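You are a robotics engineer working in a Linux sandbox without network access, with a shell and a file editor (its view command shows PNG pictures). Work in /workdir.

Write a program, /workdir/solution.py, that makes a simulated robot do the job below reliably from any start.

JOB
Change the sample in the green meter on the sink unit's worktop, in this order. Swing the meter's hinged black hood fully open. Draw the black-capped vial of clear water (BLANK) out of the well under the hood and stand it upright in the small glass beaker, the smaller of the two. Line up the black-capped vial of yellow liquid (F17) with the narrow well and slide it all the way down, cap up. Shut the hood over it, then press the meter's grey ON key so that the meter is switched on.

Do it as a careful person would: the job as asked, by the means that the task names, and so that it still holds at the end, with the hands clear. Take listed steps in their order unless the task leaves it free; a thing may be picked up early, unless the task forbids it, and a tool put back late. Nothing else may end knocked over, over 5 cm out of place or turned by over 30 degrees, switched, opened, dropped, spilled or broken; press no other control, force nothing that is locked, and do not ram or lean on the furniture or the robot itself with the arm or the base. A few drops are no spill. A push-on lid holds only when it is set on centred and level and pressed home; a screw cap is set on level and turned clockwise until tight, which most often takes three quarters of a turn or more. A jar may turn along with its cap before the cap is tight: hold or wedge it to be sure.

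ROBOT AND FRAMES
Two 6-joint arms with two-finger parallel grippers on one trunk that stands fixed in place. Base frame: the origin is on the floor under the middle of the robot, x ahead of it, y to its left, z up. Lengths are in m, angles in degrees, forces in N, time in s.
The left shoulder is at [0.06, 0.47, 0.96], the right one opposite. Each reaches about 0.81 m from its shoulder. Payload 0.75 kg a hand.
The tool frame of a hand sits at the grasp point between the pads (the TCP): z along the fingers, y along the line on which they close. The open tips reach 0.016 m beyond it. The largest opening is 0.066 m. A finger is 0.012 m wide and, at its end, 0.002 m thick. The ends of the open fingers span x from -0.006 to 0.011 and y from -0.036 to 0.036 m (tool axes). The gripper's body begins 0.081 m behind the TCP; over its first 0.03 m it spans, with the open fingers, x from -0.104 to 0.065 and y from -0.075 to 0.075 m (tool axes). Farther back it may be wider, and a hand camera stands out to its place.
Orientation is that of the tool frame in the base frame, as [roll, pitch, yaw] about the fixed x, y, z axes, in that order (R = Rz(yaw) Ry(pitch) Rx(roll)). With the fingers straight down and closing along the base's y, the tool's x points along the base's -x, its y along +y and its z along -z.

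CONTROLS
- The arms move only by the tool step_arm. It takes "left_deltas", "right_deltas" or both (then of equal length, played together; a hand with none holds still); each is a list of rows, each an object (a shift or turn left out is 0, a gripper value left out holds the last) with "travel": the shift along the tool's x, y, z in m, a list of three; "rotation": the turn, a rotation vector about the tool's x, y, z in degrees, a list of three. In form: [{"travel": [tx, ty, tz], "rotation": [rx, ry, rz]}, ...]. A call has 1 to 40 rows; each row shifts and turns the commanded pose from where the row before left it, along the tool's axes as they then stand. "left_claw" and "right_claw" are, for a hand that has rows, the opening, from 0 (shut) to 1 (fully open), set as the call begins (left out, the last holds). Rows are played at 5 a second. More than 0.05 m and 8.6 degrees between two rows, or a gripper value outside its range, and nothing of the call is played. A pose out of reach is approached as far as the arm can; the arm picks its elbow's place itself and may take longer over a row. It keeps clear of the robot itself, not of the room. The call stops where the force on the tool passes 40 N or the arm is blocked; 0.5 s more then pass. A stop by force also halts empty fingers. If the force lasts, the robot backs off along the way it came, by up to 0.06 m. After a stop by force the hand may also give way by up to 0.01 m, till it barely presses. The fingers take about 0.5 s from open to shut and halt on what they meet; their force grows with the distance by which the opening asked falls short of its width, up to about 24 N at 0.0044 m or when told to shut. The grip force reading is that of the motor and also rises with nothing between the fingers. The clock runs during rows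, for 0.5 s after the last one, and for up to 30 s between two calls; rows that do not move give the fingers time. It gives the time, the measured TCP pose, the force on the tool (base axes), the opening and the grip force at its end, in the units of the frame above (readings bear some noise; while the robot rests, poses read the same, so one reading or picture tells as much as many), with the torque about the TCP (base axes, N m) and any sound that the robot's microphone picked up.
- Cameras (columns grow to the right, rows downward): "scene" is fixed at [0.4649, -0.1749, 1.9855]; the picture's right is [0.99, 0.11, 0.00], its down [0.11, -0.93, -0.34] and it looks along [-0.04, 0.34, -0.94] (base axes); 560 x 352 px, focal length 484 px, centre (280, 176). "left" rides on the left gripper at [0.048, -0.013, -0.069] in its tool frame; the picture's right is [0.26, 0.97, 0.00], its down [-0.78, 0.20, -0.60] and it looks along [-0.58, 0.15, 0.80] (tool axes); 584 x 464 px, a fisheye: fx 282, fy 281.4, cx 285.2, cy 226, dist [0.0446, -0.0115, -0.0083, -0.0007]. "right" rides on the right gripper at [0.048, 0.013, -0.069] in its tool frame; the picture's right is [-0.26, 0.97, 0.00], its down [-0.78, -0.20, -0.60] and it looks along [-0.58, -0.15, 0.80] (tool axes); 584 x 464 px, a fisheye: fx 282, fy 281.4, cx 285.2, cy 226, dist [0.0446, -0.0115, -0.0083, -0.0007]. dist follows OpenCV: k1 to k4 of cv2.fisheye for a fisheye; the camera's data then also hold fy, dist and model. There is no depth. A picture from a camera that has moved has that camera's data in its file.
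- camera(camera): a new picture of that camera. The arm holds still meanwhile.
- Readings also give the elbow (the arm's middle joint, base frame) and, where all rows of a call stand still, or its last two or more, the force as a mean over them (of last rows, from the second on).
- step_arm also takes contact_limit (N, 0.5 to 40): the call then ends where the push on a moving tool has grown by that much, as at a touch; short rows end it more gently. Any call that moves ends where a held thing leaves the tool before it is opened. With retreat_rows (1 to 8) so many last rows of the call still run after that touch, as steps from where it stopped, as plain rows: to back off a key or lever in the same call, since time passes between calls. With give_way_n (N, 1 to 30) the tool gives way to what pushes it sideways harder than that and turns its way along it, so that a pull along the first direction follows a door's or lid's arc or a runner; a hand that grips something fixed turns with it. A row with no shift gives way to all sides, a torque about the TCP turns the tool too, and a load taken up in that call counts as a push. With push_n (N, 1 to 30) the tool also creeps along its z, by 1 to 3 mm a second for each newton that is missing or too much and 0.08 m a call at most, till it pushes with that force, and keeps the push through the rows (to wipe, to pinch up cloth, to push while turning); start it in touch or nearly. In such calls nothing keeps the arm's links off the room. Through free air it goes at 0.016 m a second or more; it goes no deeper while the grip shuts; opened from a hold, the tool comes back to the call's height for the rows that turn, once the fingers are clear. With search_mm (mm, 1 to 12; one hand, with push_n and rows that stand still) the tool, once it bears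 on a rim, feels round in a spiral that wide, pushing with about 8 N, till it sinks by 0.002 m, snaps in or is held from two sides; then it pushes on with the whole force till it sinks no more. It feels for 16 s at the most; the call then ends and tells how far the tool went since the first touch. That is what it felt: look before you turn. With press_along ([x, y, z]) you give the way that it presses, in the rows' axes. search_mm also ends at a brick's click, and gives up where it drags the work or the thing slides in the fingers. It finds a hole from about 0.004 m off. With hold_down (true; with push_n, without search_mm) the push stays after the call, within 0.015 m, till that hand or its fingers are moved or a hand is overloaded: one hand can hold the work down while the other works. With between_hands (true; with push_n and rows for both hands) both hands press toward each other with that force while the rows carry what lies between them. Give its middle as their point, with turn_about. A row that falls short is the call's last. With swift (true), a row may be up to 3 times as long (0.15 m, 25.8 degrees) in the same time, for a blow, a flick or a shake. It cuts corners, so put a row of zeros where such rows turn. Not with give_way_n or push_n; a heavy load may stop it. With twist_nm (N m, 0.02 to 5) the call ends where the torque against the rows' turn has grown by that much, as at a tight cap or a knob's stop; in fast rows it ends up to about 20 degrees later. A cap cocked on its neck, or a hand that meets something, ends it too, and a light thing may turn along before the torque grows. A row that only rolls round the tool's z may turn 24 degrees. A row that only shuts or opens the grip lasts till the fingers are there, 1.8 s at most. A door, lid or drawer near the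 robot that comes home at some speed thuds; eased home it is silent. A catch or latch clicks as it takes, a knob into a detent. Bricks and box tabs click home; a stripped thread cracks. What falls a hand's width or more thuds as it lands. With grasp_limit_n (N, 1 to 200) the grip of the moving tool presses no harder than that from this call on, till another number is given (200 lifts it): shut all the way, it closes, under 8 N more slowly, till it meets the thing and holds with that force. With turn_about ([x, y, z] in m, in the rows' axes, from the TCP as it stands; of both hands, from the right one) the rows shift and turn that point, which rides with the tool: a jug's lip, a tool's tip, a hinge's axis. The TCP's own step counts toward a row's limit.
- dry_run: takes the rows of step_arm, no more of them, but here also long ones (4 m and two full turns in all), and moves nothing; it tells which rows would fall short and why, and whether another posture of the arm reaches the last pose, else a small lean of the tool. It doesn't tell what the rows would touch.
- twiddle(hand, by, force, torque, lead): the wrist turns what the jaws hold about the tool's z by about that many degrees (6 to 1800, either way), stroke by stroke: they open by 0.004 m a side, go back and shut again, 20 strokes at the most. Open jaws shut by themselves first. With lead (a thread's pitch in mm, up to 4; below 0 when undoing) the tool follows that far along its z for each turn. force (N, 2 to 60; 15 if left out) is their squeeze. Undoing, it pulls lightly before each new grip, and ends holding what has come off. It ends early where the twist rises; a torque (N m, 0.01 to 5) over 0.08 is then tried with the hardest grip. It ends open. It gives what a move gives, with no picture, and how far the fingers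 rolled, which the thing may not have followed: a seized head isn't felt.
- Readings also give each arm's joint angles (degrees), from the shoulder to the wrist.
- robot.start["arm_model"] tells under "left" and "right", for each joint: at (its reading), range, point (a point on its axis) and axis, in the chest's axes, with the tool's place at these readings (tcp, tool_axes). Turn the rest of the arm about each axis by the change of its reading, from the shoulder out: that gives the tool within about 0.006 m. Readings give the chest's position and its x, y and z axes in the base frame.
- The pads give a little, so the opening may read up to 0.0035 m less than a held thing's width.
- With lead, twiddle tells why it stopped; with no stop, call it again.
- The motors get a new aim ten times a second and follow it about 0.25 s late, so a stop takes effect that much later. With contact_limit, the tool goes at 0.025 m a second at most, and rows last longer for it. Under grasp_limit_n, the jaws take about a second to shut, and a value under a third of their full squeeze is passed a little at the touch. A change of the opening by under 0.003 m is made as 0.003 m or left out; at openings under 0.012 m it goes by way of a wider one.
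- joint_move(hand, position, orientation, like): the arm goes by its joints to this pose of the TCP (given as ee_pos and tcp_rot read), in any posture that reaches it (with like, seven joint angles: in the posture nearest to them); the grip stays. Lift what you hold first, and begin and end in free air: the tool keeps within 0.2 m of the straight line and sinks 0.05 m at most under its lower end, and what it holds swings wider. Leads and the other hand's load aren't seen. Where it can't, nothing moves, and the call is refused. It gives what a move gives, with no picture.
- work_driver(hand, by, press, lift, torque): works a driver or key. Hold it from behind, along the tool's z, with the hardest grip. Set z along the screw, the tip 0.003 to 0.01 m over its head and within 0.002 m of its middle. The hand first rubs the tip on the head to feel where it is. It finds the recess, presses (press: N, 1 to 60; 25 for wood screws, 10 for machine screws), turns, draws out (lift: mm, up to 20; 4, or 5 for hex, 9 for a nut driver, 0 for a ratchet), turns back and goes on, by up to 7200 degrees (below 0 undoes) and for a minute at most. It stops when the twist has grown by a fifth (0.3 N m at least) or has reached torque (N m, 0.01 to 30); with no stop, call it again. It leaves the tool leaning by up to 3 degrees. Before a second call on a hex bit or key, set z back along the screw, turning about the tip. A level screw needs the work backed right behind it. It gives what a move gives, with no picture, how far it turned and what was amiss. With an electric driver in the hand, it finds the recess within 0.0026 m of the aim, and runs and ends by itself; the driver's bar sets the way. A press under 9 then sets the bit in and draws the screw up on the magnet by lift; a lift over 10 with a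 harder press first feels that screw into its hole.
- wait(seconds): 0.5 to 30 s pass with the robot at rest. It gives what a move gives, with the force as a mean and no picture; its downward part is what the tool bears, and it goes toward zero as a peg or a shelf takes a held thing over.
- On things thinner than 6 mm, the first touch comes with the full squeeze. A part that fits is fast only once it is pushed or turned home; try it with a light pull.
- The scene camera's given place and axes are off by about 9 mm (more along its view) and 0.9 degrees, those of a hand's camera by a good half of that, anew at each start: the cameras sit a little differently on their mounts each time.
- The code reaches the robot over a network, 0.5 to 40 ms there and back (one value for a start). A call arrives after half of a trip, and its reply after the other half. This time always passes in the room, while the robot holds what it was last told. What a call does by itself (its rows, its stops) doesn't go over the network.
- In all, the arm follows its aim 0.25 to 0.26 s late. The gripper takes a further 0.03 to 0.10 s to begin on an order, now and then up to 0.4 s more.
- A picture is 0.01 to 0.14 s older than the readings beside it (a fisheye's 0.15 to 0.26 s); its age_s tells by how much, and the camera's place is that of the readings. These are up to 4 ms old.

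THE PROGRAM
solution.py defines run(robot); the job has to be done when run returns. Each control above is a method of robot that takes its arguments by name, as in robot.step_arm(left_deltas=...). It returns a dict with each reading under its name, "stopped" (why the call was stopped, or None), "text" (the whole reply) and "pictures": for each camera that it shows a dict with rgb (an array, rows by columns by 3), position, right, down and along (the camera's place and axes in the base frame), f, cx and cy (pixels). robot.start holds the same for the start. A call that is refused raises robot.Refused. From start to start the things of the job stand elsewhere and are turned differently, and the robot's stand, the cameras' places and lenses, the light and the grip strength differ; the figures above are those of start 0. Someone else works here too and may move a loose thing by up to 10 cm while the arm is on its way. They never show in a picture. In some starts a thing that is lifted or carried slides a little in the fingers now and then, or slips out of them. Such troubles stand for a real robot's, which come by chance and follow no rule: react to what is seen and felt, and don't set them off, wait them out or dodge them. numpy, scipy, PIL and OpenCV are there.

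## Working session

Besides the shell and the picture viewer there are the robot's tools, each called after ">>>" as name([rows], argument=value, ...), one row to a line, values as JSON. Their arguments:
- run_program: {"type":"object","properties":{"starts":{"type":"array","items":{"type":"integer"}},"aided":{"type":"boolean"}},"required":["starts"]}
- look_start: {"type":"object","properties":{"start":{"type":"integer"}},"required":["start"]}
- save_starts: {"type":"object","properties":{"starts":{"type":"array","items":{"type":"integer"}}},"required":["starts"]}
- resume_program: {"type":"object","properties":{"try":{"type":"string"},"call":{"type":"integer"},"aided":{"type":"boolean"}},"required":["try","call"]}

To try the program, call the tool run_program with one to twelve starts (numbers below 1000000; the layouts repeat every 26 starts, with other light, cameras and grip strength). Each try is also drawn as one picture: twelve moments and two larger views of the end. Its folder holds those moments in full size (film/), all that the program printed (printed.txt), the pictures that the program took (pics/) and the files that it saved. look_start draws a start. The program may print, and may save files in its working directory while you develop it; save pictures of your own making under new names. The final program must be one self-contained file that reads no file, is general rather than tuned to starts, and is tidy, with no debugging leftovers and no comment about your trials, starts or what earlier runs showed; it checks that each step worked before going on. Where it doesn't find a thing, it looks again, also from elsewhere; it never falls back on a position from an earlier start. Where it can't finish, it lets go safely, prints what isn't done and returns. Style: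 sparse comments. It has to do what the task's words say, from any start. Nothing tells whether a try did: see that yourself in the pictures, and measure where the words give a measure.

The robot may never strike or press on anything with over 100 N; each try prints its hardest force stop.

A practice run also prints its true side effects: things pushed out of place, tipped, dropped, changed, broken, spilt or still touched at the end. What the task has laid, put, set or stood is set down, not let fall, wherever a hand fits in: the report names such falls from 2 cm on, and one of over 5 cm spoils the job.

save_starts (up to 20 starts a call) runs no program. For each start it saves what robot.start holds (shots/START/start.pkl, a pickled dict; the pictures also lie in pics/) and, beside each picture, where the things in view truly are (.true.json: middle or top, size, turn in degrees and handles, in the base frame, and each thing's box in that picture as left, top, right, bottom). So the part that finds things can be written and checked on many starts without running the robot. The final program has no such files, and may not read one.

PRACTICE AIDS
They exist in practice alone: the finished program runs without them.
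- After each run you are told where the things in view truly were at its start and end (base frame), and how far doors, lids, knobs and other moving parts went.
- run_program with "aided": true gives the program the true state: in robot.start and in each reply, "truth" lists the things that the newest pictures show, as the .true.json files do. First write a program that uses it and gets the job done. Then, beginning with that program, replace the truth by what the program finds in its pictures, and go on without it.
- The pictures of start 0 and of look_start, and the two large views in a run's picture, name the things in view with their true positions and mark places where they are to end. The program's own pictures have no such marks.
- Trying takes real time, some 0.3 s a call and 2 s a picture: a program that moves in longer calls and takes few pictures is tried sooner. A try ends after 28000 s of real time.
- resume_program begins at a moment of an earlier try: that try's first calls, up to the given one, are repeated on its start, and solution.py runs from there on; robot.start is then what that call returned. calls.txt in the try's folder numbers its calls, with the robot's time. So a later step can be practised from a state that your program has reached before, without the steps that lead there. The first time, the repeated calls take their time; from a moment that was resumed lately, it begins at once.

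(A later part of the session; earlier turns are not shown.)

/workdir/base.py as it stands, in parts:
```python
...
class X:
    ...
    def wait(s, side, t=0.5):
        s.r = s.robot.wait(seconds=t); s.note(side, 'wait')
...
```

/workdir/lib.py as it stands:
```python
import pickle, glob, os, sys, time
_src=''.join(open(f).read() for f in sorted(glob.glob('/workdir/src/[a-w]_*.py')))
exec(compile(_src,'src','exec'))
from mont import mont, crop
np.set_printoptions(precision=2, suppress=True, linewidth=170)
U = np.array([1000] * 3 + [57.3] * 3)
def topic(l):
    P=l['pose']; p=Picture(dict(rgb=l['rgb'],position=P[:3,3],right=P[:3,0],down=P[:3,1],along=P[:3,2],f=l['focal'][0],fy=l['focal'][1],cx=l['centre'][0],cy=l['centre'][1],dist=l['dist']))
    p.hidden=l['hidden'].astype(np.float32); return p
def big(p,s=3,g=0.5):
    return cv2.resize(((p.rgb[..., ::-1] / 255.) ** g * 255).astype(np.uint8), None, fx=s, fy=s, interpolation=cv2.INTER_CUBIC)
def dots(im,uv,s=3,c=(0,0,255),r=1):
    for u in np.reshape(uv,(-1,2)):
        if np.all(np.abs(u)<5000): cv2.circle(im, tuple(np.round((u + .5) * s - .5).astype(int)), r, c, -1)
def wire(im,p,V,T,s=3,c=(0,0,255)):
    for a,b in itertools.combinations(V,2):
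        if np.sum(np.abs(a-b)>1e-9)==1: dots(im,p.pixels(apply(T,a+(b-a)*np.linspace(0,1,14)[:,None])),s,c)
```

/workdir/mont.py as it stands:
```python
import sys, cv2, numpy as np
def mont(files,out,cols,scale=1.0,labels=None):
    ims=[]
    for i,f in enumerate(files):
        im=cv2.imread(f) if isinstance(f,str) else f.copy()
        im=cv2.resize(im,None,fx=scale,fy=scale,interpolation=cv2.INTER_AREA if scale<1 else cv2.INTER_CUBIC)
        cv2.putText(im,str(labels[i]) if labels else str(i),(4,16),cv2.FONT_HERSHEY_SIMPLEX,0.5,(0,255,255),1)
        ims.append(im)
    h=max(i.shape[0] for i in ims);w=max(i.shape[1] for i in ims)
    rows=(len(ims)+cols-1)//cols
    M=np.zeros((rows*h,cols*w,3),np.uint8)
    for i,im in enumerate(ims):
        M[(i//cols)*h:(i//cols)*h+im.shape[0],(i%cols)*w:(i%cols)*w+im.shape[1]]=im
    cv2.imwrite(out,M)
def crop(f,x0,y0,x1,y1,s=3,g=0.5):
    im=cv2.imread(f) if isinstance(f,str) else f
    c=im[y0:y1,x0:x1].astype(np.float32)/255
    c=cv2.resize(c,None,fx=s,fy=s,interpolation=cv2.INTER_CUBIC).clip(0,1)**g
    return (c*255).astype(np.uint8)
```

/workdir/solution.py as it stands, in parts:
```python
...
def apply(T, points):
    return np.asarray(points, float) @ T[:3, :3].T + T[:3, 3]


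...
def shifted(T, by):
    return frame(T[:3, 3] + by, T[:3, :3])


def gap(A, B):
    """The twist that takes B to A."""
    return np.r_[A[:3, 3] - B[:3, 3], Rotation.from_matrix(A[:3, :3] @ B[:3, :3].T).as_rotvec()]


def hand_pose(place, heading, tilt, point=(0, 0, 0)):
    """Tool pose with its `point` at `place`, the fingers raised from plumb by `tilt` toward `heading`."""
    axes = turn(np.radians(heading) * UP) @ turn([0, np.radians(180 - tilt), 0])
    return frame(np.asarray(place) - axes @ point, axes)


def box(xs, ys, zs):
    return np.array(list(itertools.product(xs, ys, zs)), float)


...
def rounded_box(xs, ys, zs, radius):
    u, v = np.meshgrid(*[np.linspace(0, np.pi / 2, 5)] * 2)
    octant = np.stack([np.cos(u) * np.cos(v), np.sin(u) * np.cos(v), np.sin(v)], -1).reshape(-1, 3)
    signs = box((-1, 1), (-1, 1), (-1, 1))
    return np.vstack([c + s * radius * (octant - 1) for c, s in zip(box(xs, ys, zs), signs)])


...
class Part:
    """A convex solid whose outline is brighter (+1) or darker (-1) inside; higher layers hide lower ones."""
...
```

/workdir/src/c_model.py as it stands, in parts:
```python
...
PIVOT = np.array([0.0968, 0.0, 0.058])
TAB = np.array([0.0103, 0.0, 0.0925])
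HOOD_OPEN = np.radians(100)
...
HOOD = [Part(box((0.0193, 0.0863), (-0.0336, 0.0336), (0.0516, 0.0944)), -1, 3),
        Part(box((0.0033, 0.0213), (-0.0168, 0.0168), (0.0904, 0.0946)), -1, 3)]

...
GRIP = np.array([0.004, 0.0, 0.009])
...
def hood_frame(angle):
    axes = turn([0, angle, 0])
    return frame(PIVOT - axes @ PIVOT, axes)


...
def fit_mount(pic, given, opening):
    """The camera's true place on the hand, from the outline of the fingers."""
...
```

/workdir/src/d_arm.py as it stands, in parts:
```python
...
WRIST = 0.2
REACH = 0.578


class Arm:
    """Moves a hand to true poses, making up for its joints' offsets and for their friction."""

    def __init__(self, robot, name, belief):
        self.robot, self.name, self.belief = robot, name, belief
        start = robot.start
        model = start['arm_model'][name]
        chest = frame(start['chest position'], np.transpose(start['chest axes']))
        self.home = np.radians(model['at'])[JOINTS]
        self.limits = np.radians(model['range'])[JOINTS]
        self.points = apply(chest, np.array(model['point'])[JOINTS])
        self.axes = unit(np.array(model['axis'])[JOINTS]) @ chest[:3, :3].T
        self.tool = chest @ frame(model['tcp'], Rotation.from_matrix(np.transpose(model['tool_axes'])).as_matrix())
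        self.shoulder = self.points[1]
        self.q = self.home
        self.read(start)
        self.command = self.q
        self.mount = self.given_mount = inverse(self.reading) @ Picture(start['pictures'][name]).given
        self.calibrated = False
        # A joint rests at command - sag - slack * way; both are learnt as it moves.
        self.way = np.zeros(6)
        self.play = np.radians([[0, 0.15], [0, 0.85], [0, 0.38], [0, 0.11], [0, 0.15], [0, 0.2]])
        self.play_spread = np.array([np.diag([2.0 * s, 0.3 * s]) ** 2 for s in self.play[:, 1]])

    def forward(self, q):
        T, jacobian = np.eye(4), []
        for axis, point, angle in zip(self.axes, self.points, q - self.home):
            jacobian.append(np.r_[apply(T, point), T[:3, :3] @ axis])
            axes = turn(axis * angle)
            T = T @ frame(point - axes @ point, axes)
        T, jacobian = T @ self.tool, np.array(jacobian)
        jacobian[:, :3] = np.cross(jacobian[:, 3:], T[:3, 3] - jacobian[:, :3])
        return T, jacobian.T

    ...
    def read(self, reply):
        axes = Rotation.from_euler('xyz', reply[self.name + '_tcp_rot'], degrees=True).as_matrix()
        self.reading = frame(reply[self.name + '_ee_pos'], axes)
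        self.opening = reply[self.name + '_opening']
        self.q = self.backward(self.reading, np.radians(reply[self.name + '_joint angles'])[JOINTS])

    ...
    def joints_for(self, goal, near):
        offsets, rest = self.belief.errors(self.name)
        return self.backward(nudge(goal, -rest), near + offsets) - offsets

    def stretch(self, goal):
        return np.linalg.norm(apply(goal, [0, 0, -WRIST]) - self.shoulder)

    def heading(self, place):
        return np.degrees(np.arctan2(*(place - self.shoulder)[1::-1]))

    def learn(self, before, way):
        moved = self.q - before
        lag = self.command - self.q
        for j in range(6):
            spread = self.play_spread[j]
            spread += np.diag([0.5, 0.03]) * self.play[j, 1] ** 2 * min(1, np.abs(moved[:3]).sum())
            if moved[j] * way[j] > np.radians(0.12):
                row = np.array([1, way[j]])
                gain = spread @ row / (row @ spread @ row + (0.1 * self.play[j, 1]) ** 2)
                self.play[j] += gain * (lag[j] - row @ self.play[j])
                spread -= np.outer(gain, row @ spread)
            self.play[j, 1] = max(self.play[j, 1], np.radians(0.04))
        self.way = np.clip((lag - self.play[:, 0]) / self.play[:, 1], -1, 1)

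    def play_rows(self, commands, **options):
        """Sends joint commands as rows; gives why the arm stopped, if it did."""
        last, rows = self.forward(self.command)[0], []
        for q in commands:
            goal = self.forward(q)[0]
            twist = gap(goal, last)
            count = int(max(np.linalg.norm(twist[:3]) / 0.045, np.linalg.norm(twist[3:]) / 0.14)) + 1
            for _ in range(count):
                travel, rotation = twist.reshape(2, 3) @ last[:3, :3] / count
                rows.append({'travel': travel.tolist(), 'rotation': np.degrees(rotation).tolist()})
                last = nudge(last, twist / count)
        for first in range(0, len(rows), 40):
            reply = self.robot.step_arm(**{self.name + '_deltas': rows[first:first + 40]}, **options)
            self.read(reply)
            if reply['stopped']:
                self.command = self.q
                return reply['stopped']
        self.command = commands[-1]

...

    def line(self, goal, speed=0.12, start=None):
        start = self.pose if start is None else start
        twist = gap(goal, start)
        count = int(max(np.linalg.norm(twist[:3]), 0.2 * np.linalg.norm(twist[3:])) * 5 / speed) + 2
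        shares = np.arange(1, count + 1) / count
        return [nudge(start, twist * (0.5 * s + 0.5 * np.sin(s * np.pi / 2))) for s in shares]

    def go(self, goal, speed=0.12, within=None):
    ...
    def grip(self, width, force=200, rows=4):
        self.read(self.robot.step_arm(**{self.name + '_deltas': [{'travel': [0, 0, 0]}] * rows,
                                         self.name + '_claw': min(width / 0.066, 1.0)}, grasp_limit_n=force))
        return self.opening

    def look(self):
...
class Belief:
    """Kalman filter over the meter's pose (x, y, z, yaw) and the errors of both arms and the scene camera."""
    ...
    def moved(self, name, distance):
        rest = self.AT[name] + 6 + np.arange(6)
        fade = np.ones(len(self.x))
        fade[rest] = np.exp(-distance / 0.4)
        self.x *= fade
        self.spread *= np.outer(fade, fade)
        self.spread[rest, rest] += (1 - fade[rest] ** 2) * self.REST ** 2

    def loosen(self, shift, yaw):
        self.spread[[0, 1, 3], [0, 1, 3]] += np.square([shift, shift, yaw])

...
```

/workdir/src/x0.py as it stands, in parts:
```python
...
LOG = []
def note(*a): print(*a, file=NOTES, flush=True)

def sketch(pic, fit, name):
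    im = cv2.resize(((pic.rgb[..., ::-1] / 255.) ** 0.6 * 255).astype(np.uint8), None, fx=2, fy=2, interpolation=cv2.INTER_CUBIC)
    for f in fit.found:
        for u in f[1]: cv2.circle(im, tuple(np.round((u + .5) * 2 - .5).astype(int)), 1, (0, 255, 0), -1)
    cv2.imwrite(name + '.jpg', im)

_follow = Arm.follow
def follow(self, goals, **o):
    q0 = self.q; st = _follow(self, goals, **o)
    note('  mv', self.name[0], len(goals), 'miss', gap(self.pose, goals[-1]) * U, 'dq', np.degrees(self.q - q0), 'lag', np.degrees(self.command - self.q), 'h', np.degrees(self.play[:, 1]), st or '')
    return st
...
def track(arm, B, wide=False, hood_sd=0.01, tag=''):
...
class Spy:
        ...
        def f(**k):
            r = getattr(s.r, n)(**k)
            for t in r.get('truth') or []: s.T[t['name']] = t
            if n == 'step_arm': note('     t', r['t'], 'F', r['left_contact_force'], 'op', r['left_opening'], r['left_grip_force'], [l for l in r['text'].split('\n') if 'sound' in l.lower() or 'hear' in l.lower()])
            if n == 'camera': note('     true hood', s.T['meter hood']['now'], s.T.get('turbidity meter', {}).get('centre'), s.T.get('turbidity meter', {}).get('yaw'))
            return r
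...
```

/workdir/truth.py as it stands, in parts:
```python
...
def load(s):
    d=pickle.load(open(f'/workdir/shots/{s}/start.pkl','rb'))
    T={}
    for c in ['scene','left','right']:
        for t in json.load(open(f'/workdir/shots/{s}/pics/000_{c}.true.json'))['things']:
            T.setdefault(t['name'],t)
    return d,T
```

```bash
cd /workdir/src && python - <<'EOF'
s=open('d_arm.py').read()
a=s.index("        # A joint rests at"); b=s.index("    def forward")
s=s[:a]+'''        # A moving joint trails its command by sag + slack * direction; both are learnt on the way.
        self.play = np.r_[np.zeros(6), SLACK]
        self.play_spread = np.diag(np.r_[SAG_DRIFT, 0.2 * SLACK] ** 2)

'''+s[b:]
s=s.replace("REACH = 0.578\n","""REACH = 0.578
SLACK = np.radians([0.15, 0.95, 0.43, 0.1, 0.18, 0.14])
SAG_PER_LEVER = np.radians([0, 2.3, 1.1, 0, 0, 0])
SAG_DRIFT = np.radians([0.1, 0.25, 0.25, 0.15, 0.15, 0.15])
AIM_NOISE = np.array([0.0006] * 3 + [0.0024] * 3)
""")
a=s.index("    def learn"); b=s.index("    def play_rows")
s=s[:a]+'''    def lag(self, q, way):
        return SAG_PER_LEVER * self.forward(q)[1][2] + self.play[:6] + self.play[6:] * way

    def learn(self, way):
        spill = np.linalg.pinv(self.forward(self.q)[1], 0.02) * AIM_NOISE
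        noise = spill @ spill.T + np.diag(np.where(way == 0, 1.0, 1e-7))
        H = np.c_[np.eye(6), np.diag(way)]
        gain = self.play_spread @ H.T @ np.linalg.inv(H @ self.play_spread @ H.T + noise)
        self.play += gain @ np.clip(self.command - self.q - self.lag(self.q, way), -0.015, 0.015)
        self.play_spread -= gain @ H @ self.play_spread

'''+s[b:]
a=s.index("    def follow"); b=s.index("    def line")
s=s[:a]+'''    def follow(self, goals, free=True, **options):
        """Takes the hand through true poses; `free` says that it touches nothing on the way."""
        before, q, way, commands = self.pose, self.q, np.zeros(6), []
        for goal in goals:
            target = self.joints_for(goal, q)
            driven = np.abs(target - q) > np.radians(0.04)
            way = np.where(driven, np.sign(target - q), way)
            if not commands:
                commands.append(q + self.lag(q, way))
            q = np.where(driven, target, q)
            commands.append(q + self.lag(q, way))
        stopped = self.play_rows(commands + [commands[-1]] * 2, **options)
        self.account(before, stopped)
        if free and not stopped:
            self.learn(way)
        return stopped

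    def account(self, before, stopped=None):
        twist = gap(self.pose, before)
        distance = np.linalg.norm(twist[:3]) + 0.1 * np.linalg.norm(twist[3:])
        self.belief.moved(self.name, distance)
        self.play_spread[:6, :6] += np.diag(SAG_DRIFT ** 2) * (8 if stopped else min(0.04 + distance / 0.2, 1))

    def swing(self, goal):
        """A move by the joints through free air, after which the commanded pose is known exactly."""
        before, q = self.pose, self.joints_for(goal, self.q)
        aim = self.forward(q)[0]
        self.read(self.robot.joint_move(
            hand=self.name, position=aim[:3, 3].tolist(), like=np.insert(np.degrees(q), 2, 0).tolist(),
            orientation=Rotation.from_matrix(aim[:3, :3]).as_euler('xyz', degrees=True).tolist()))
        self.command = q
        self.account(before)

'''+s[b:]
open('d_arm.py','w').write(s)
s=open('c_model.py').read()
s=s.replace("Part(box((0.0033, 0.0213), (-0.0168, 0.0168), (0.0904, 0.0946)), -1, 3)","Part(rounded_box((0.003, 0.023), (-0.018, 0.018), (0.0895, 0.0945), 0.002), -1, 3)")
s=s.replace("TAB = np.array([0.0103, 0.0, 0.0925])","TAB = np.array([0.0095, 0.0, 0.092])")
open('c_model.py','w').write(s)
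s=open('x0.py').read()
s=s.replace("'lag', np.degrees(self.command - self.q), 'h', np.degrees(self.play[:, 1])","'sag', np.degrees(self.play[:6]), 'h', np.degrees(self.play[6:])")
open('x0.py','w').write(s)
EOF
cat > x2.py <<'EOF'
def snap(arm, tag):
    pic = arm.look(); B = arm.belief
    LOG.append(dict(tag=tag, pose=pic.pose, tool=arm.pose, meter=B.meter, hood=B.hood, opening=arm.opening, rgb=pic.rgb.astype(np.uint8), focal=pic.focal, centre=pic.centre, dist=pic.dist, hidden=pic.hidden > 0))
    cv2.imwrite(f'f{len(LOG)-1:02d}.jpg', cv2.resize(((pic.rgb[..., ::-1] / 255.) ** 0.6 * 255).astype(np.uint8), None, fx=2, fy=2, interpolation=cv2.INTER_CUBIC))

def run(robot):
    robot = Spy(robot); B = Belief(); T = robot.T
    B.x[:2] = np.array(T['meter power key']['centre'][:2]) + [0.083 + 0.01, -0.02 - 0.008]
    B.spread[0, 0] = B.spread[1, 1] = 0.015 ** 2
    arm = Arm(robot, 'left', B)
    try:
        arm.swing(hand_pose([0.40, 0.42, 1.15], 0, 50)); robot.wait(seconds=0.5)
        pic = arm.look(); arm.mount, fit = fit_mount(pic, arm.given_mount, arm.opening); arm.calibrated = True
        note('mount', fit.x * U, fit.hits, fit.sought); sketch(pic, fit, 'mount')
        at = lambda p: apply(B.meter, p)
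        arm.go(hand_pose(at([-0.06, 0, 0.2]), -20, 0), 0.2); track(arm, B, True)
        arm.go(hand_pose(at([-0.02, 0.03, 0.16]), -35, 25), 0.2); track(arm, B, True)
        t0, t1 = 50, 50; PIN = np.array([0.004, 0, 0.0135])
        arm.grip(0.048)
        G = hand_pose(at(TAB), 0, t0, PIN)
        arm.go(shifted(G, [-0.03, 0, 0.025])); track(arm, B)
        G = hand_pose(at(TAB), 0, t0, PIN)
        arm.go(shifted(G, [-0.01, 0, 0.008]), 0.05); track(arm, B)
        G = hand_pose(at(TAB), 0, t0, PIN)
        arm.go(G, 0.04, 0.001); track(arm, B, tag='at tab')
        arm.grip(0, 6, 3); track(arm, B, tag='pinched')
        arc = lambda a: hand_pose(at(apply(hood_frame(np.radians(a)), TAB)), 0, t0 + (t1 - t0) * a / 100, PIN)
        for a0, a1 in ((0, 25), (25, 50), (50, 75), (75, 101)):
            arm.follow([arc(a) for a in np.linspace(a0, a1, 8)[1:]], False); B.hood = np.radians(a1); snap(arm, f'arc{a1}')
        arm.grip(0.05); snap(arm, 'let go'); B.loosen(0.003, 0.02); B.hood = HOOD_OPEN
        arm.go(shifted(arm.pose, [-0.03, 0, 0.03]))
        arm.go(hand_pose(at([0.0, 0.03, 0.17]), -35, 20), 0.2); track(arm, B, True, hood_sd=0.1)
        arm.go(hand_pose(at([0.05, 0.0, 0.125]), -35, 30, GRIP), 0.2); track(arm, B, hood_sd=0.1)
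        arm.go(hand_pose(at([0.05, 0.0, 0.11]), -35, 55, GRIP), 0.2); track(arm, B, hood_sd=0.1)
        off = B.x[:3] - np.r_[T['turbidity meter']['centre'][:2], 0.91]
        arm.go(shifted(arm.pose, [0, 0, 0.04]), 0.2)
        for name in ('small beaker', 'sample vial'):
            P = np.r_[T[name]['centre'][:2], 0.98] + off
            for dz, t in ((0.12, 20), (0.08, 45), (0.04, 40)):
                G = hand_pose(P + [0, 0, dz], arm.heading(P), t, GRIP)
                while arm.stretch(G) > REACH: t += 2; G = hand_pose(P + [0, 0, dz], arm.heading(P), t, GRIP)
                arm.go(G, 0.15); snap(arm, name); LOG[-1]['true'] = P
            arm.go(shifted(arm.pose, [-0.02, 0.03, 0.06]), 0.2)
    finally:
        pickle.dump(LOG, open('log.pkl', 'wb'))
EOF
cat [a-w]_*.py x0.py x2.py > ../solution.py
```

```text
(no output)
```

>>> run_program(starts=[4], aided=true)

```text
start 4: the program crashed; ended at 20 s after 16 calls; force stops 0; side effects: meter hood is still touched; picture: runs/011_start4/film.png
truly, at the start (base frame, m): meter hood middle [0.487, 0.2, 0.99], turned to -0.0 degrees (shut 0.0, open 100.0); small beaker middle [0.352, -0.007, 0.946], turned 119.0 degrees; sample vial middle [0.469, 0.05, 0.945], turned 90.0 degrees; meter well top [0.489, 0.2, 0.922], turned 0.0 degrees; meter power key middle [0.354, 0.22, 0.963], slid to -0.0 (shut 0.0, open 0.002); meter read key middle [0.354, 0.18, 0.963], slid to -0.0 (shut 0.0, open 0.002); turbidity meter middle [0.436, 0.2, 0.936], turned 0.0 degrees; vial cap middle [0.469, 0.05, 0.977], turned 90.0 degrees; sponge middle [0.4, -0.25, 0.926]
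truly, at the end (base frame, m): meter hood middle [0.487, 0.2, 0.99], turned to 0.1 degrees (shut 0.0, open 100.0); small beaker middle [0.352, -0.007, 0.946], turned 119.0 degrees; sample vial middle [0.469, 0.05, 0.945], turned 90.0 degrees; meter well top [0.489, 0.2, 0.922], turned 0.0 degrees; meter power key middle [0.354, 0.22, 0.963], slid to -0.0 (shut 0.0, open 0.002); turbidity meter middle [0.436, 0.2, 0.936], turned 0.0 degrees; vial cap middle [0.469, 0.05, 0.977], turned 90.0 degrees; top sink unit drawer middle [0.525, 0.128, 0.787], slid to 0.0 (shut 0.0, open 0.475); sponge middle [0.4, -0.25, 0.926]; jar lid middle [0.789, 0.25, 0.966], turned 90.0 degrees; sugar jar middle [0.789, 0.25, 0.94], turned 90.0 degrees; teaspoon middle [0.789, 0.1, 0.917], turned 90.0 degrees; second sink unit drawer middle [0.525, 0.128, 0.641], slid to 0.0 (shut 0.0, open 0.475); jar lid middle [0.789, 0.37, 0.966], turned 90.0 degrees; dry yeast jar middle [0.789, 0.37, 0.94], turned 90.0 degrees; waste jug middle [0.629, -0.15, 0.982], turned 100.0 degrees
truly, parts that move: meter hood turns from 0 (shut) to 100 (open) degrees: -0 at the start, -0 to 0.1 on the way, 0.1 at the end; meter power key slides from 0 (shut) to 2 (open) mm: -0 at the start, -0 to -0 on the way, -0 at the end; meter read key slides from 0 (shut) to 2 (open) mm: -0 at the start, -0 to -0 on the way, -0 at the end; top sink unit drawer slides from 0 (shut) to 475 (open) mm: 0 at the start, 0 to 0 on the way, 0 at the end; second sink unit drawer slides from 0 (shut) to 475 (open) mm: 0 at the start, 0 to 0 on the way, 0 at the end
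Traceback (most recent call last):
  File "solution.py", line 607, in run
    arm.follow([arc(a) for a in np.linspace(a0, a1, 8)[1:]], False); B.hood = np.radians(a1); snap(arm, f'arc{a1}')
    ~~~~~~~~~~^^^^^^^^^^^^^^^^^^^^^^^^^^^^^^^^^^^^^^^^^^^^^^^^^^^^^
TypeError: follow() takes 2 positional arguments but 3 were given
```

```bash
cd /workdir/runs/011_start4 && cut -c1-200 notes.txt | grep -v "^     t .*\[\]" && cd /workdir && python -c "
from mont import *
import glob
mont(sorted(glob.glob('runs/011_start4/f[0-9]*.jpg'))[4:],'v/a.png',4,0.42)"
```

```text
     true hood -0.0 [0.436, 0.2, 0.936] 0.0
mount [ 7.72 -2.99 -4.14  0.07 -0.12  0.18] [56, 55] [56, 55]
  mv l 7 miss [-0.2   0.5  -0.3   0.23  0.34 -0.  ] dq [ 25.31  46.27 -56.39  15.09  57.23   0.22] sag [ 0.03 -0.06 -0.01 -0.03 -0.23  0.05] h [0.15 0.94 0.43 0.1  0.18 0.14] 
     true hood -0.0 [0.436, 0.2, 0.936] 0.0
look 0  [129, 24, 24, 54, 13, 53, 0] [129, 24, 24, 54, 13, 76, 0] x [14.84 -0.56  0.3   5.88 -0.06 -1.5 ] err [0.57 0.5  0.26 0.18 0.22 0.06] hood 0.0
    meter [430.48 207.05 907.76   1.17] dq [ 0.87  0.53 -0.32 -4.62  3.49 -0.65] rest [ 0.17 -0.15  0.31  0.09  0.01 -0.01]
  mv l 4 miss [ 0.44  0.23  2.51 -0.11 -0.31  0.25] dq [ -7.83 -21.27  38.59   5.13 -46.8  -21.19] sag [ 0.06  0.03  0.14  0.03 -0.26 -0.05] h [0.14 0.86 0.46 0.1  0.17 0.14] 
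     true hood -0.0 [0.436, 0.2, 0.936] 0.0
look 1  [61, 17, 0, 69, 28, 55, 0] [88, 17, 0, 69, 29, 89, 0] x [ 0.23  1.04 -3.59  0.25 -0.01 -0.32] err [0.24 0.32 0.25 0.15 0.13 0.08] hood -0.1
    meter [420.5  204.05 909.88   0.04] dq [ 1.91 -0.7   1.14 -4.8   3.42 -0.94] rest [ 0.8   0.3  -0.53 -0.02  0.03 -0.14]
  mv l 8 miss [-1.93 -1.86 -1.49 -0.2   0.22 -0.43] dq [ 22.04   1.52  14.57 -53.68  -9.77  85.21] sag [-0.09  0.04 -0.04 -0.08  0.05 -0.07] h [0.13 0.85 0.46 0.1  0.18 0.14] 
     true hood -0.0 [0.436, 0.2, 0.936] 0.0
look 2  [72, 0, 13, 80, 23, 53, 0] [72, 0, 13, 83, 23, 92, 0] x [ 0.49 -0.35 -0.14  0.51 -0.12  0.45] err [0.12 0.17 0.09 0.1  0.08 0.07] hood -0.3
    meter [422.41 206.23 910.22  -0.1 ] dq [ 1.5  -0.52  0.82 -4.74  3.72 -1.51] rest [ 0.42 -0.02 -0.67  0.01 -0.11 -0.09]
  mv l 4 miss [-1.61  0.84 -0.13  0.04 -0.01  0.21] dq [-3.04  2.75  0.24 -1.88 -4.02  1.48] sag [-0.14  0.16 -0.08 -0.09 -0.03 -0.15] h [0.13 0.86 0.46 0.11 0.19 0.14] 
     true hood -0.0 [0.436, 0.2, 0.936] 0.0
look 3  [69, 0, 5, 76, 20, 56, 0] [71, 0, 5, 90, 25, 96, 0] x [ 0.57 -0.06 -0.28  0.06  0.03 -0.02] err [0.08 0.11 0.06 0.08 0.07 0.07] hood -0.8
    meter [421.94 205.2  910.21  -0.22] dq [ 1.62 -0.42  0.72 -4.74  3.75 -1.53] rest [ 0.72 -0.01 -0.86  0.04 -0.07 -0.11]
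  mv l 3 miss [-0.01 -0.14 -0.76 -0.01  0.41  0.15] dq [-1.5   2.06 -0.86 -0.28 -1.77  0.03] sag [-0.13  0.08 -0.06 -0.21 -0.05 -0.13] h [0.13 0.86 0.47 0.11 0.19 0.14] 
     true hood -0.0 [0.436, 0.2, 0.936] 0.0
look 4 at tab [64, 0, 0, 81, 13, 66, 0] [73, 0, 0, 99, 27, 98, 0] x [-0.02 -0.05 -0.21  0.03  0.03 -0.02] err [0.07 0.09 0.05 0.07 0.06 0.06] hood -0.9
    meter [422.02 205.12 910.1   -0.21] dq [ 1.62 -0.38  0.71 -4.75  3.75 -1.53] rest [ 0.7  -0.03 -0.96  0.04 -0.05 -0.11]
     true hood 0.0 [0.436, 0.2, 0.936] 0.0
look 5 pinched [56, 0, 0, 72, 18, 68, 0] [71, 0, 0, 95, 27, 98, 0] x [-0.03 -0.09 -0.01  0.01 -0.01 -0.01] err [0.05 0.07 0.04 0.06 0.05 0.05] hood -0.9
    meter [420.84 204.45 909.79  -0.24] dq [ 1.81 -0.44  0.85 -4.77  3.73 -1.42] rest [ 0.72 -0.08 -0.88  0.07 -0.09 -0.01]
```

View /workdir/v/a.png

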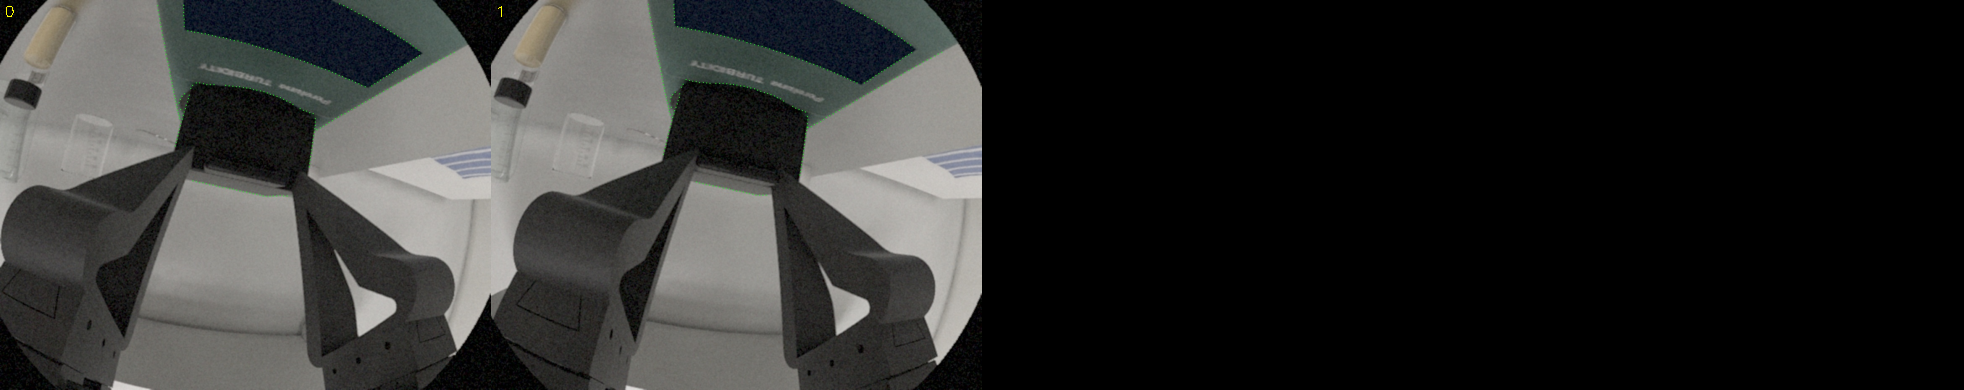

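```bash
cd /workdir/src && sed -i 's/def follow(self, goals, \*\*o):/def follow(self, goals, *a, **o):/; s/st = _follow(self, goals, \*\*o)/st = _follow(self, goals, *a, **o)/' x0.py && cat [a-w]_*.py x0.py x2.py > ../solution.py
```

```text
(no output)
```

>>> run_program(starts=[4], aided=true)

```text
start 4: the program ran to its end; ended at 62 s after 50 calls; force stops 0; side effects: none; picture: runs/012_start4/film.png
truly, at the start (base frame, m): meter hood middle [0.487, 0.2, 0.99], turned to -0.0 degrees (shut 0.0, open 100.0); small beaker middle [0.352, -0.007, 0.946], turned 119.0 degrees; sample vial middle [0.469, 0.05, 0.945], turned 90.0 degrees; meter well top [0.489, 0.2, 0.922], turned 0.0 degrees; meter power key middle [0.354, 0.22, 0.963], slid to -0.0 (shut 0.0, open 0.002); meter read key middle [0.354, 0.18, 0.963], slid to -0.0 (shut 0.0, open 0.002); turbidity meter middle [0.436, 0.2, 0.936], turned 0.0 degrees; vial cap middle [0.469, 0.05, 0.977], turned 90.0 degrees; sponge middle [0.4, -0.25, 0.926]
truly, at the end (base frame, m): meter hood middle [0.562, 0.2, 1.01], turned to 99.2 degrees (shut 0.0, open 100.0); sample vial middle [0.489, 0.2, 0.957], turned 90.0 degrees; small beaker middle [0.352, -0.007, 0.946], turned 119.0 degrees; sample vial middle [0.469, 0.05, 0.945], turned 90.0 degrees; meter well top [0.489, 0.2, 0.922], turned 0.0 degrees; vial cap middle [0.469, 0.05, 0.977], turned 90.0 degrees; vial cap middle [0.489, 0.2, 0.989], turned 90.0 degrees; turbidity meter middle [0.436, 0.2, 0.936], turned 0.0 degrees; top sink unit drawer middle [0.525, 0.128, 0.787], slid to 0.0 (shut 0.0, open 0.475); waste jug middle [0.629, -0.15, 0.982], turned 100.0 degrees; sponge middle [0.4, -0.25, 0.926];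 large beaker middle [0.769, -0.052, 0.965], turned 90.0 degrees; teaspoon middle [0.789, 0.1, 0.917], turned 90.0 degrees; jar lid middle [0.789, 0.25, 0.966], turned 90.0 degrees; sugar jar middle [0.789, 0.25, 0.94], turned 90.0 degrees
truly, parts that move: meter hood turns from 0 (shut) to 100 (open) degrees: -0 at the start, -0 to 99.2 on the way, 99.2 at the end; meter power key slides from 0 (shut) to 2 (open) mm: -0 at the start, -0 to -0 on the way, -0 at the end; meter read key slides from 0 (shut) to 2 (open) mm: -0 at the start, -0 to -0 on the way, -0 at the end; top sink unit drawer slides from 0 (shut) to 475 (open) mm: 0 at the start, 0 to 0 on the way, 0 at the end; second sink unit drawer slides from 0 (shut) to 475 (open) mm: 0 at the start, 0 to 0 on the way, 0 at the end
```

```bash
cd /workdir/runs/012_start4 && cut -c1-200 notes.txt | tail -n +38 && cd /workdir && python -c "
from mont import *
import glob
mont(sorted(glob.glob('runs/012_start4/f[0-9]*.jpg'))[4:],'v/a.png',4,0.42)"
```

```text
  mv l 7 miss [-0.63  0.48  0.08  0.57  0.3  -0.1 ] dq [ -2.67   0.8   -8.03   6.17   3.25 -10.35] sag [ 0.1  -0.1   0.07 -0.26  0.05 -0.09] h [0.14 0.87 0.46 0.11 0.19 0.14] 
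     true hood 24.2 [0.436, 0.2, 0.936] 0.0
     t 27.8 F [-12.3, 9.3, -4.7] op 0.0357 5.0 []
  mv l 7 miss [-0.15  0.7   1.7   0.43  0.01  0.07] dq [-3.95  3.47 -8.49  3.98  0.53 -7.77] sag [ 0.1  -0.1   0.07 -0.26  0.05 -0.09] h [0.14 0.87 0.46 0.11 0.19 0.14] 
     true hood 48.4 [0.436, 0.2, 0.936] 0.0
     t 30.4 F [-13.6, 10.8, -4.9] op 0.0357 4.9 []
  mv l 7 miss [-1.01  0.9   2.9   0.21 -0.06  0.06] dq [-3.96  5.31 -7.92  3.23 -0.94 -5.94] sag [ 0.1  -0.1   0.07 -0.26  0.05 -0.09] h [0.14 0.87 0.46 0.11 0.19 0.14] 
     true hood 72.4 [0.436, 0.2, 0.936] 0.0
     t 33.0 F [-16.1, 11.3, -4.7] op 0.0357 5.3 []
  mv l 7 miss [ 1.04  0.74  3.73  0.35 -0.11  0.07] dq [-3.48  6.82 -7.02  1.81 -1.99 -3.66] sag [ 0.1  -0.1   0.07 -0.26  0.05 -0.09] h [0.14 0.87 0.46 0.11 0.19 0.14] 
     true hood 99.1 [0.436, 0.2, 0.936] 0.0
     t 34.6 F [-7.3, 4.2, -1.1] op 0.0498 0.0 []
     true hood 99.2 [0.436, 0.2, 0.936] 0.0
     t 36.4 F [16.7, -11.8, 3.8] op 0.0498 0.1 []
  mv l 3 miss [ 2.77 -1.66 -0.85  0.25 -0.23 -0.02] dq [ 2.55 -4.56  1.09  0.14  4.28 -0.35] sag [ 0.12 -0.56  0.47 -0.05  0.16 -0.06] h [0.14 0.89 0.47 0.11 0.19 0.13] 
     t 39.4 F [-1.0, -1.0, -9.9] op 0.0498 0.0 []
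  mv l 6 miss [-2.39  0.14  2.56  0.05  0.15  0.1 ] dq [ -7.09 -11.24   5.09  40.67  21.5  -58.03] sag [ 0.02 -0.27  0.46 -0.08 -0.14 -0.17] h [0.14 0.89 0.48 0.11 0.19 0.14] 
     true hood 99.2 [0.436, 0.2, 0.936] 0.0
look 11  [65, 6, 0, 62, 62, 20, 9] [111, 6, 0, 62, 75, 45, 13] x [ 0.55 -0.59  0.43 -0.11  0.13 -0.29] err [0.28 0.37 0.29 0.16 0.13 0.09] hood 100.6
    meter [421.33 203.76 909.3   -0.09] dq [ 1.77 -0.22  0.63 -4.69  3.66 -1.48] rest [ 0.39 -0.1  -0.14 -0.05  0.04 -0.03]
     t 41.4 F [1.0, -1.6, 7.4] op 0.0498 0.0 []
  mv l 3 miss [-1.78  1.63  0.55  0.29 -0.19 -0.15] dq [ -0.61   4.96   3.88   0.37 -19.    -1.33] sag [ 0.01  0.01  0.18  0.08 -0.16 -0.08] h [0.14 0.91 0.47 0.11 0.2  0.14] 
     true hood 99.2 [0.436, 0.2, 0.936] 0.0
look 12  [73, 0, 0, 0, 85, 26, 4] [98, 0, 0, 0, 111, 79, 12] x [ 0.49 -0.01  0.12  0.14 -0.04  0.09] err [0.18 0.22 0.13 0.13 0.12 0.1 ] hood 100.7
    meter [421.1  203.95 909.42  -0.22] dq [ 1.77 -0.24  0.62 -4.7   3.67 -1.55] rest [ 0.56 -0.1  -0.05  0.06  0.03 -0.01]
     t 43.5 F [13.9, -8.8, 1.3] op 0.0498 0.1 []
  mv l 4 miss [-0.81  0.16  1.35 -0.07 -0.02 -0.01] dq [ -0.61  -8.55  25.37  11.45 -41.65 -10.87] sag [-0.02  0.16  0.16  0.17 -0.2  -0.2 ] h [0.14 0.89 0.47 0.11 0.2  0.14] 
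     true hood 99.2 [0.436, 0.2, 0.936] 0.0
look 13  [65, 0, 0, 0, 63, 43, 0] [92, 0, 0, 0, 94, 86, 7] x [ 0.64 -0.63 -0.37 -0.05 -0.12 -0.31] err [0.16 0.13 0.08 0.09 0.09 0.09] hood 101.1
    meter [420.26 203.43 910.1   -0.2 ] dq [ 1.9  -0.26  0.53 -4.77  3.78 -1.47] rest [ 0.82 -0.15 -0.27  0.01 -0.1  -0.15]
     t 45.4 F [0.2, 0.1, -10.0] op 0.0498 0.0 []
  mv l 3 miss [-0.03  1.28 -0.9   0.36 -0.01  0.15] dq [-0.01 -2.56 -5.12 -5.58  7.72  5.52] sag [-0.01  0.16  0.06  0.24 -0.22 -0.14] h [0.14 0.9  0.48 0.11 0.2  0.14] 
     t 48.5 F [-7.1, 13.0, -7.0] op 0.0498 0.0 []
  mv l 10 miss [ 0.91 -1.7  -0.16 -0.01  0.11 -0.06] dq [ 27.71  30.79 -62.96  -6.6   62.97   8.23] sag [ 0.01 -0.12  0.25  0.2  -0.19 -0.05] h [0.14 0.88 0.47 0.11 0.2  0.14] 
     true hood 99.2 [0.436, 0.2, 0.936] 0.0
     t 50.5 F [9.7, -15.7, 3.8] op 0.0498 0.0 []
  mv l 4 miss [ 1.5   1.11 -0.41  0.06  0.04  0.19] dq [ -0.17 -16.59  40.63  -0.23 -45.02   0.11] sag [ 0.01 -0.13  0.21  0.2  -0.2  -0.05] h [0.14 0.89 0.47 0.11 0.2  0.14] 
     true hood 99.2 [0.436, 0.2, 0.936] 0.0
     t 52.3 F [1.2, -1.8, 5.6] op 0.0498 0.0 []
  mv l 3 miss [ 0.37  1.53  1.69 -0.03 -0.02 -0.23] dq [-0.09  3.05  0.95  0.51  0.89 -0.79] sag [ 0.05  0.06  0.16  0.2  -0.25  0.08] h [0.15 0.9  0.47 0.11 0.2  0.14] 
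     true hood 99.2 [0.436, 0.2, 0.936] 0.0
     t 54.2 F [-1.1, 0.6, -9.7] op 0.0498 0.2 []
  mv l 3 miss [ 2.93 -2.78 -3.22  0.07  0.23  0.16] dq [ 0.13 -7.3  -1.16 -0.11  8.63  0.42] sag [ 0.14 -0.48  0.43  0.17 -0.13  0.03] h [0.15 0.93 0.47 0.11 0.2  0.13] 
     t 56.5 F [-18.9, 17.6, -14.6] op 0.0498 0.0 []
  mv l 6 miss [-2.55 -1.    3.47 -0.23 -0.22 -0.01] dq [-12.85  20.01 -37.52  -0.29  27.06   0.3 ] sag [-0.04 -0.2   0.49  0.17 -0.17 -0.07] h [0.16 0.94 0.47 0.11 0.2  0.13] 
     true hood 99.2 [0.436, 0.2, 0.936] 0.0
     t 58.3 F [15.6, -15.5, 5.0] op 0.0498 0.0 []
  mv l 3 miss [ 0.08  1.4  -1.75  0.25  0.31  0.09] dq [ -0.49 -11.29  31.93   0.22 -34.85  -0.38] sag [ 0.03 -0.22  0.32  0.14 -0.25 -0.06] h [0.15 0.94 0.46 0.11 0.21 0.14] 
     true hood 99.2 [0.436, 0.2, 0.936] 0.0
     t 60.1 F [1.9, -1.5, 4.9] op 0.0498 0.1 []
  mv l 3 miss [-2.05 -0.51  1.45 -0.13 -0.1  -0.19] dq [ 0.22  3.    0.73  0.02  0.77 -0.08] sag [-0.06 -0.04  0.23  0.16 -0.24 -0.03] h [0.14 0.95 0.46 0.11 0.2  0.13] 
     true hood 99.2 [0.436, 0.2, 0.936] 0.0
     t 61.9 F [-1.5, -0.2, -9.9] op 0.0498 0.0 []
  mv l 3 miss [ 0.4   2.28 -0.21  0.19  0.46  0.06] dq [-1.16 -8.02 -0.29  1.12  8.78 -1.43] sag [ 0.06  0.03  0.14  0.1  -0.44 -0.01] h [0.14 0.95 0.47 0.11 0.2  0.13] 
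```

View /workdir/v/a.png

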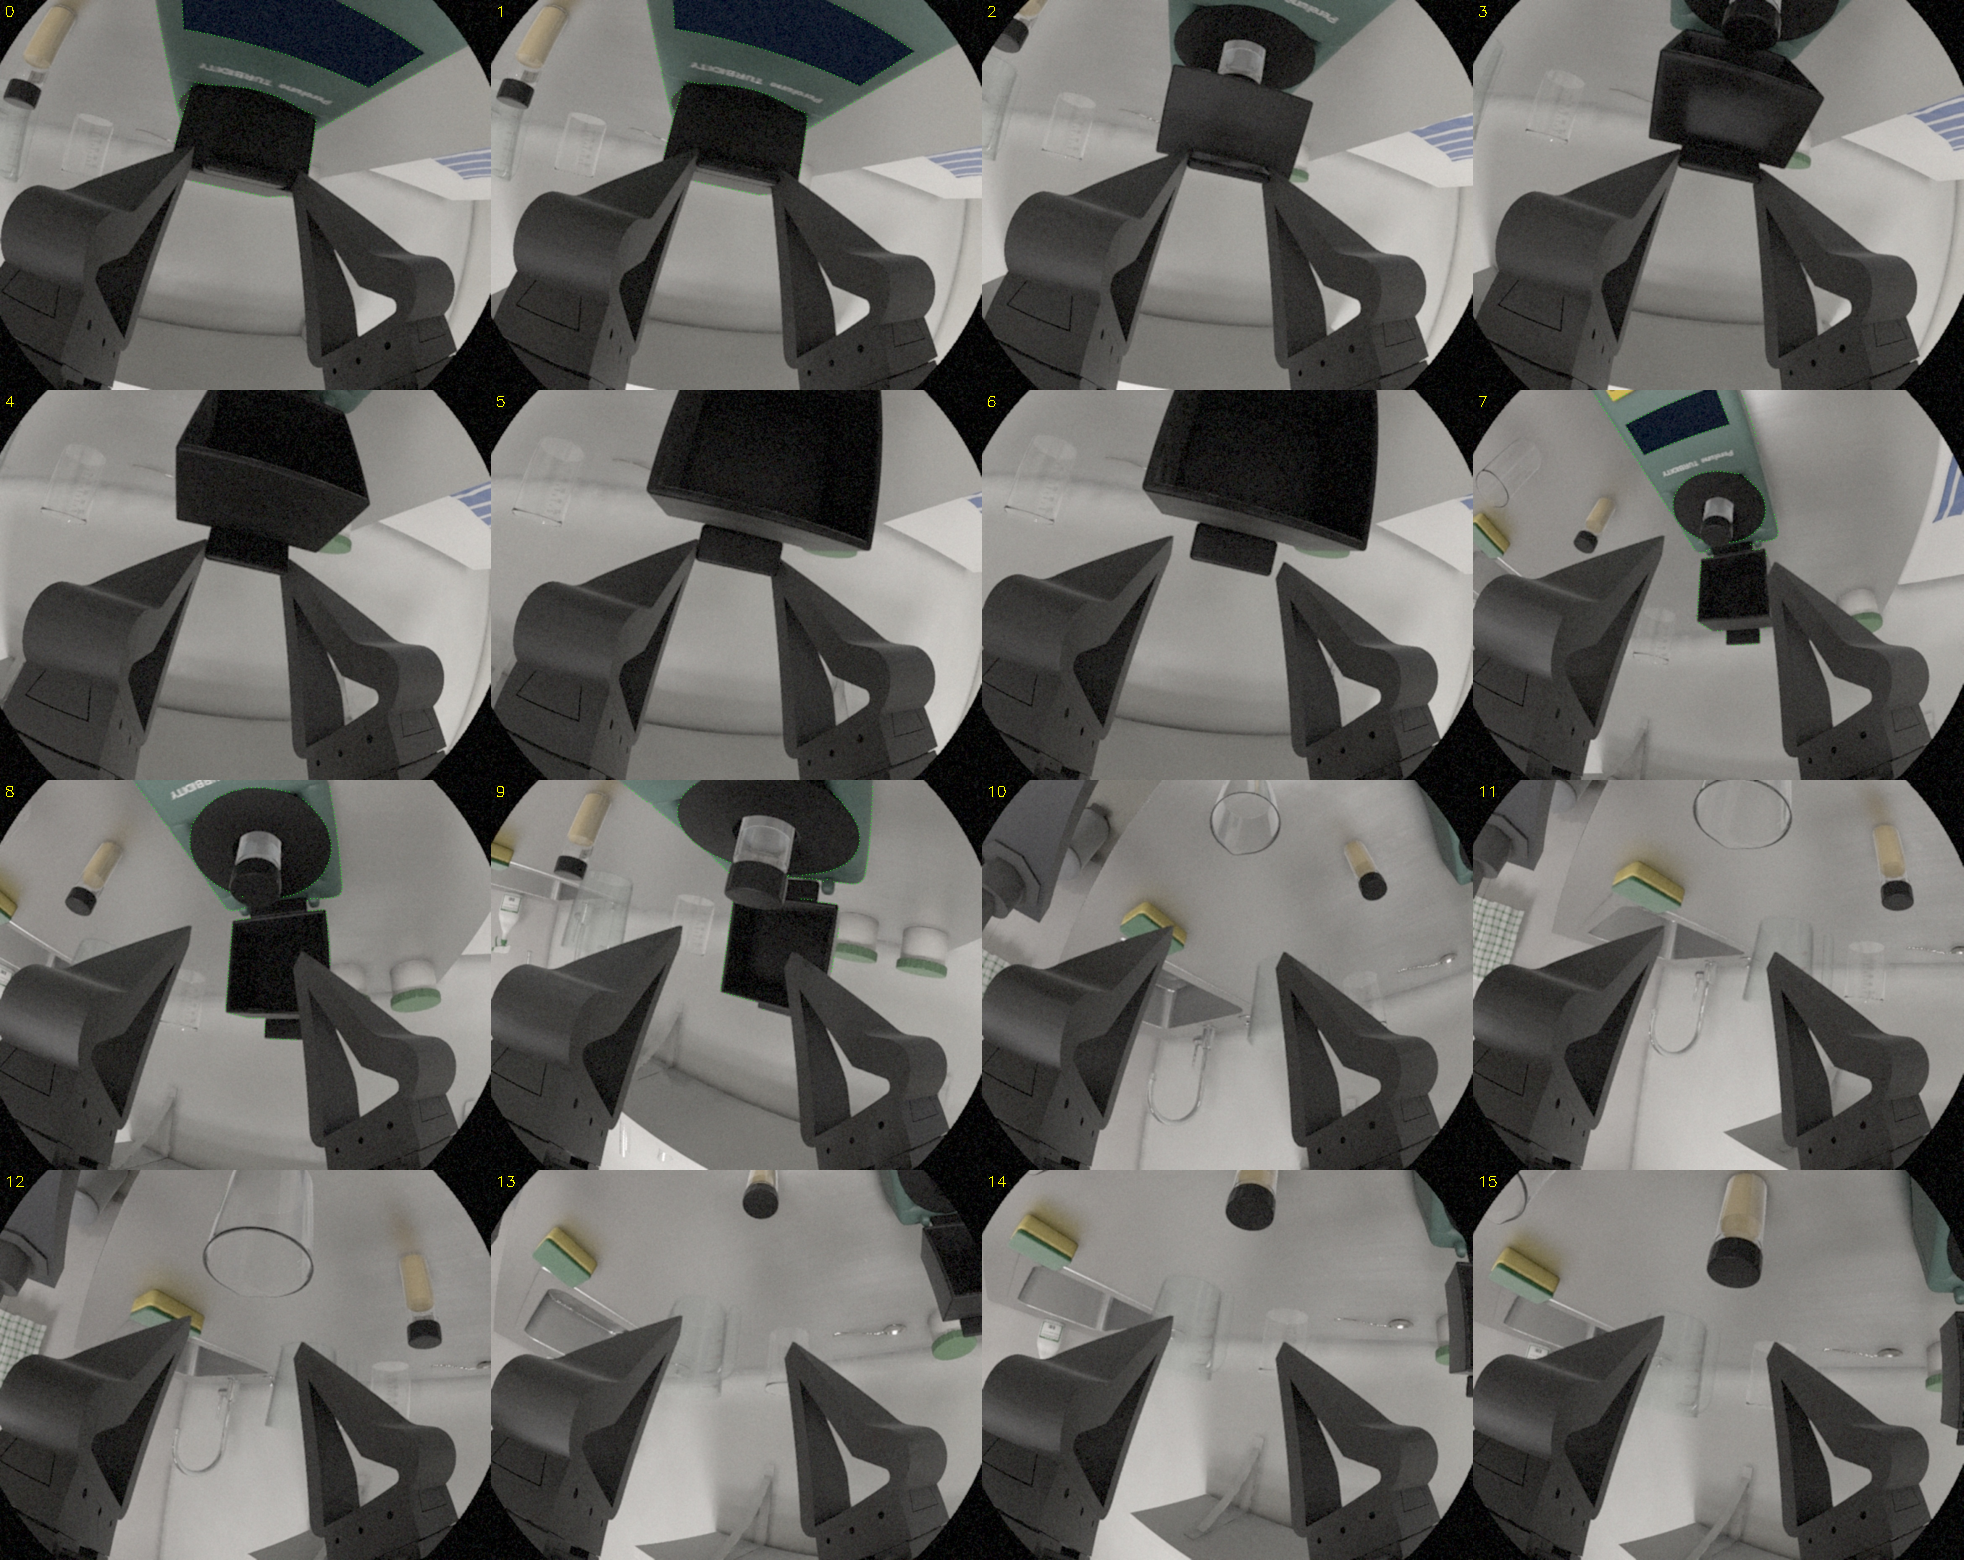

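```bash
cd /workdir && python - <<'EOF'
from lib import *
import json
ims=[];lab=[]
for s in range(40):
    for c in ('left','right'):
        for t in json.load(open(f'shots/{s}/pics/000_{c}.true.json'))['things']:
            if t['name']=='small beaker':
                b=t['box'];x,y=(b[0]+b[2])//2,(b[1]+b[3])//2
                im=cv2.copyMakeBorder(cv2.imread(f'shots/{s}/pics/000_{c}.png'),80,80,80,80,0)
                ims.append(crop(im,x+20,y+20,x+140,y+140,2,0.8));lab.append(f'{s}{c[0]}')
for s in range(40):
    for t in json.load(open(f'shots/{s}/pics/000_scene.true.json'))['things']:
        if t['name']=='small beaker':
            b=t['box'];x,y=(b[0]+b[2])//2,(b[1]+b[3])//2
            im=cv2.copyMakeBorder(cv2.imread(f'shots/{s}/pics/000_scene.png'),80,80,80,80,0)
            ims.append(crop(im,x+50,y+50,x+110,y+110,4,0.8));lab.append(f'{s}s')
mont(ims,'v/a.png',10,0.8,lab)
EOF
```

```text
Traceback (most recent call last):
  File "<stdin>", line 8, in <module>
KeyError: 'box'
```

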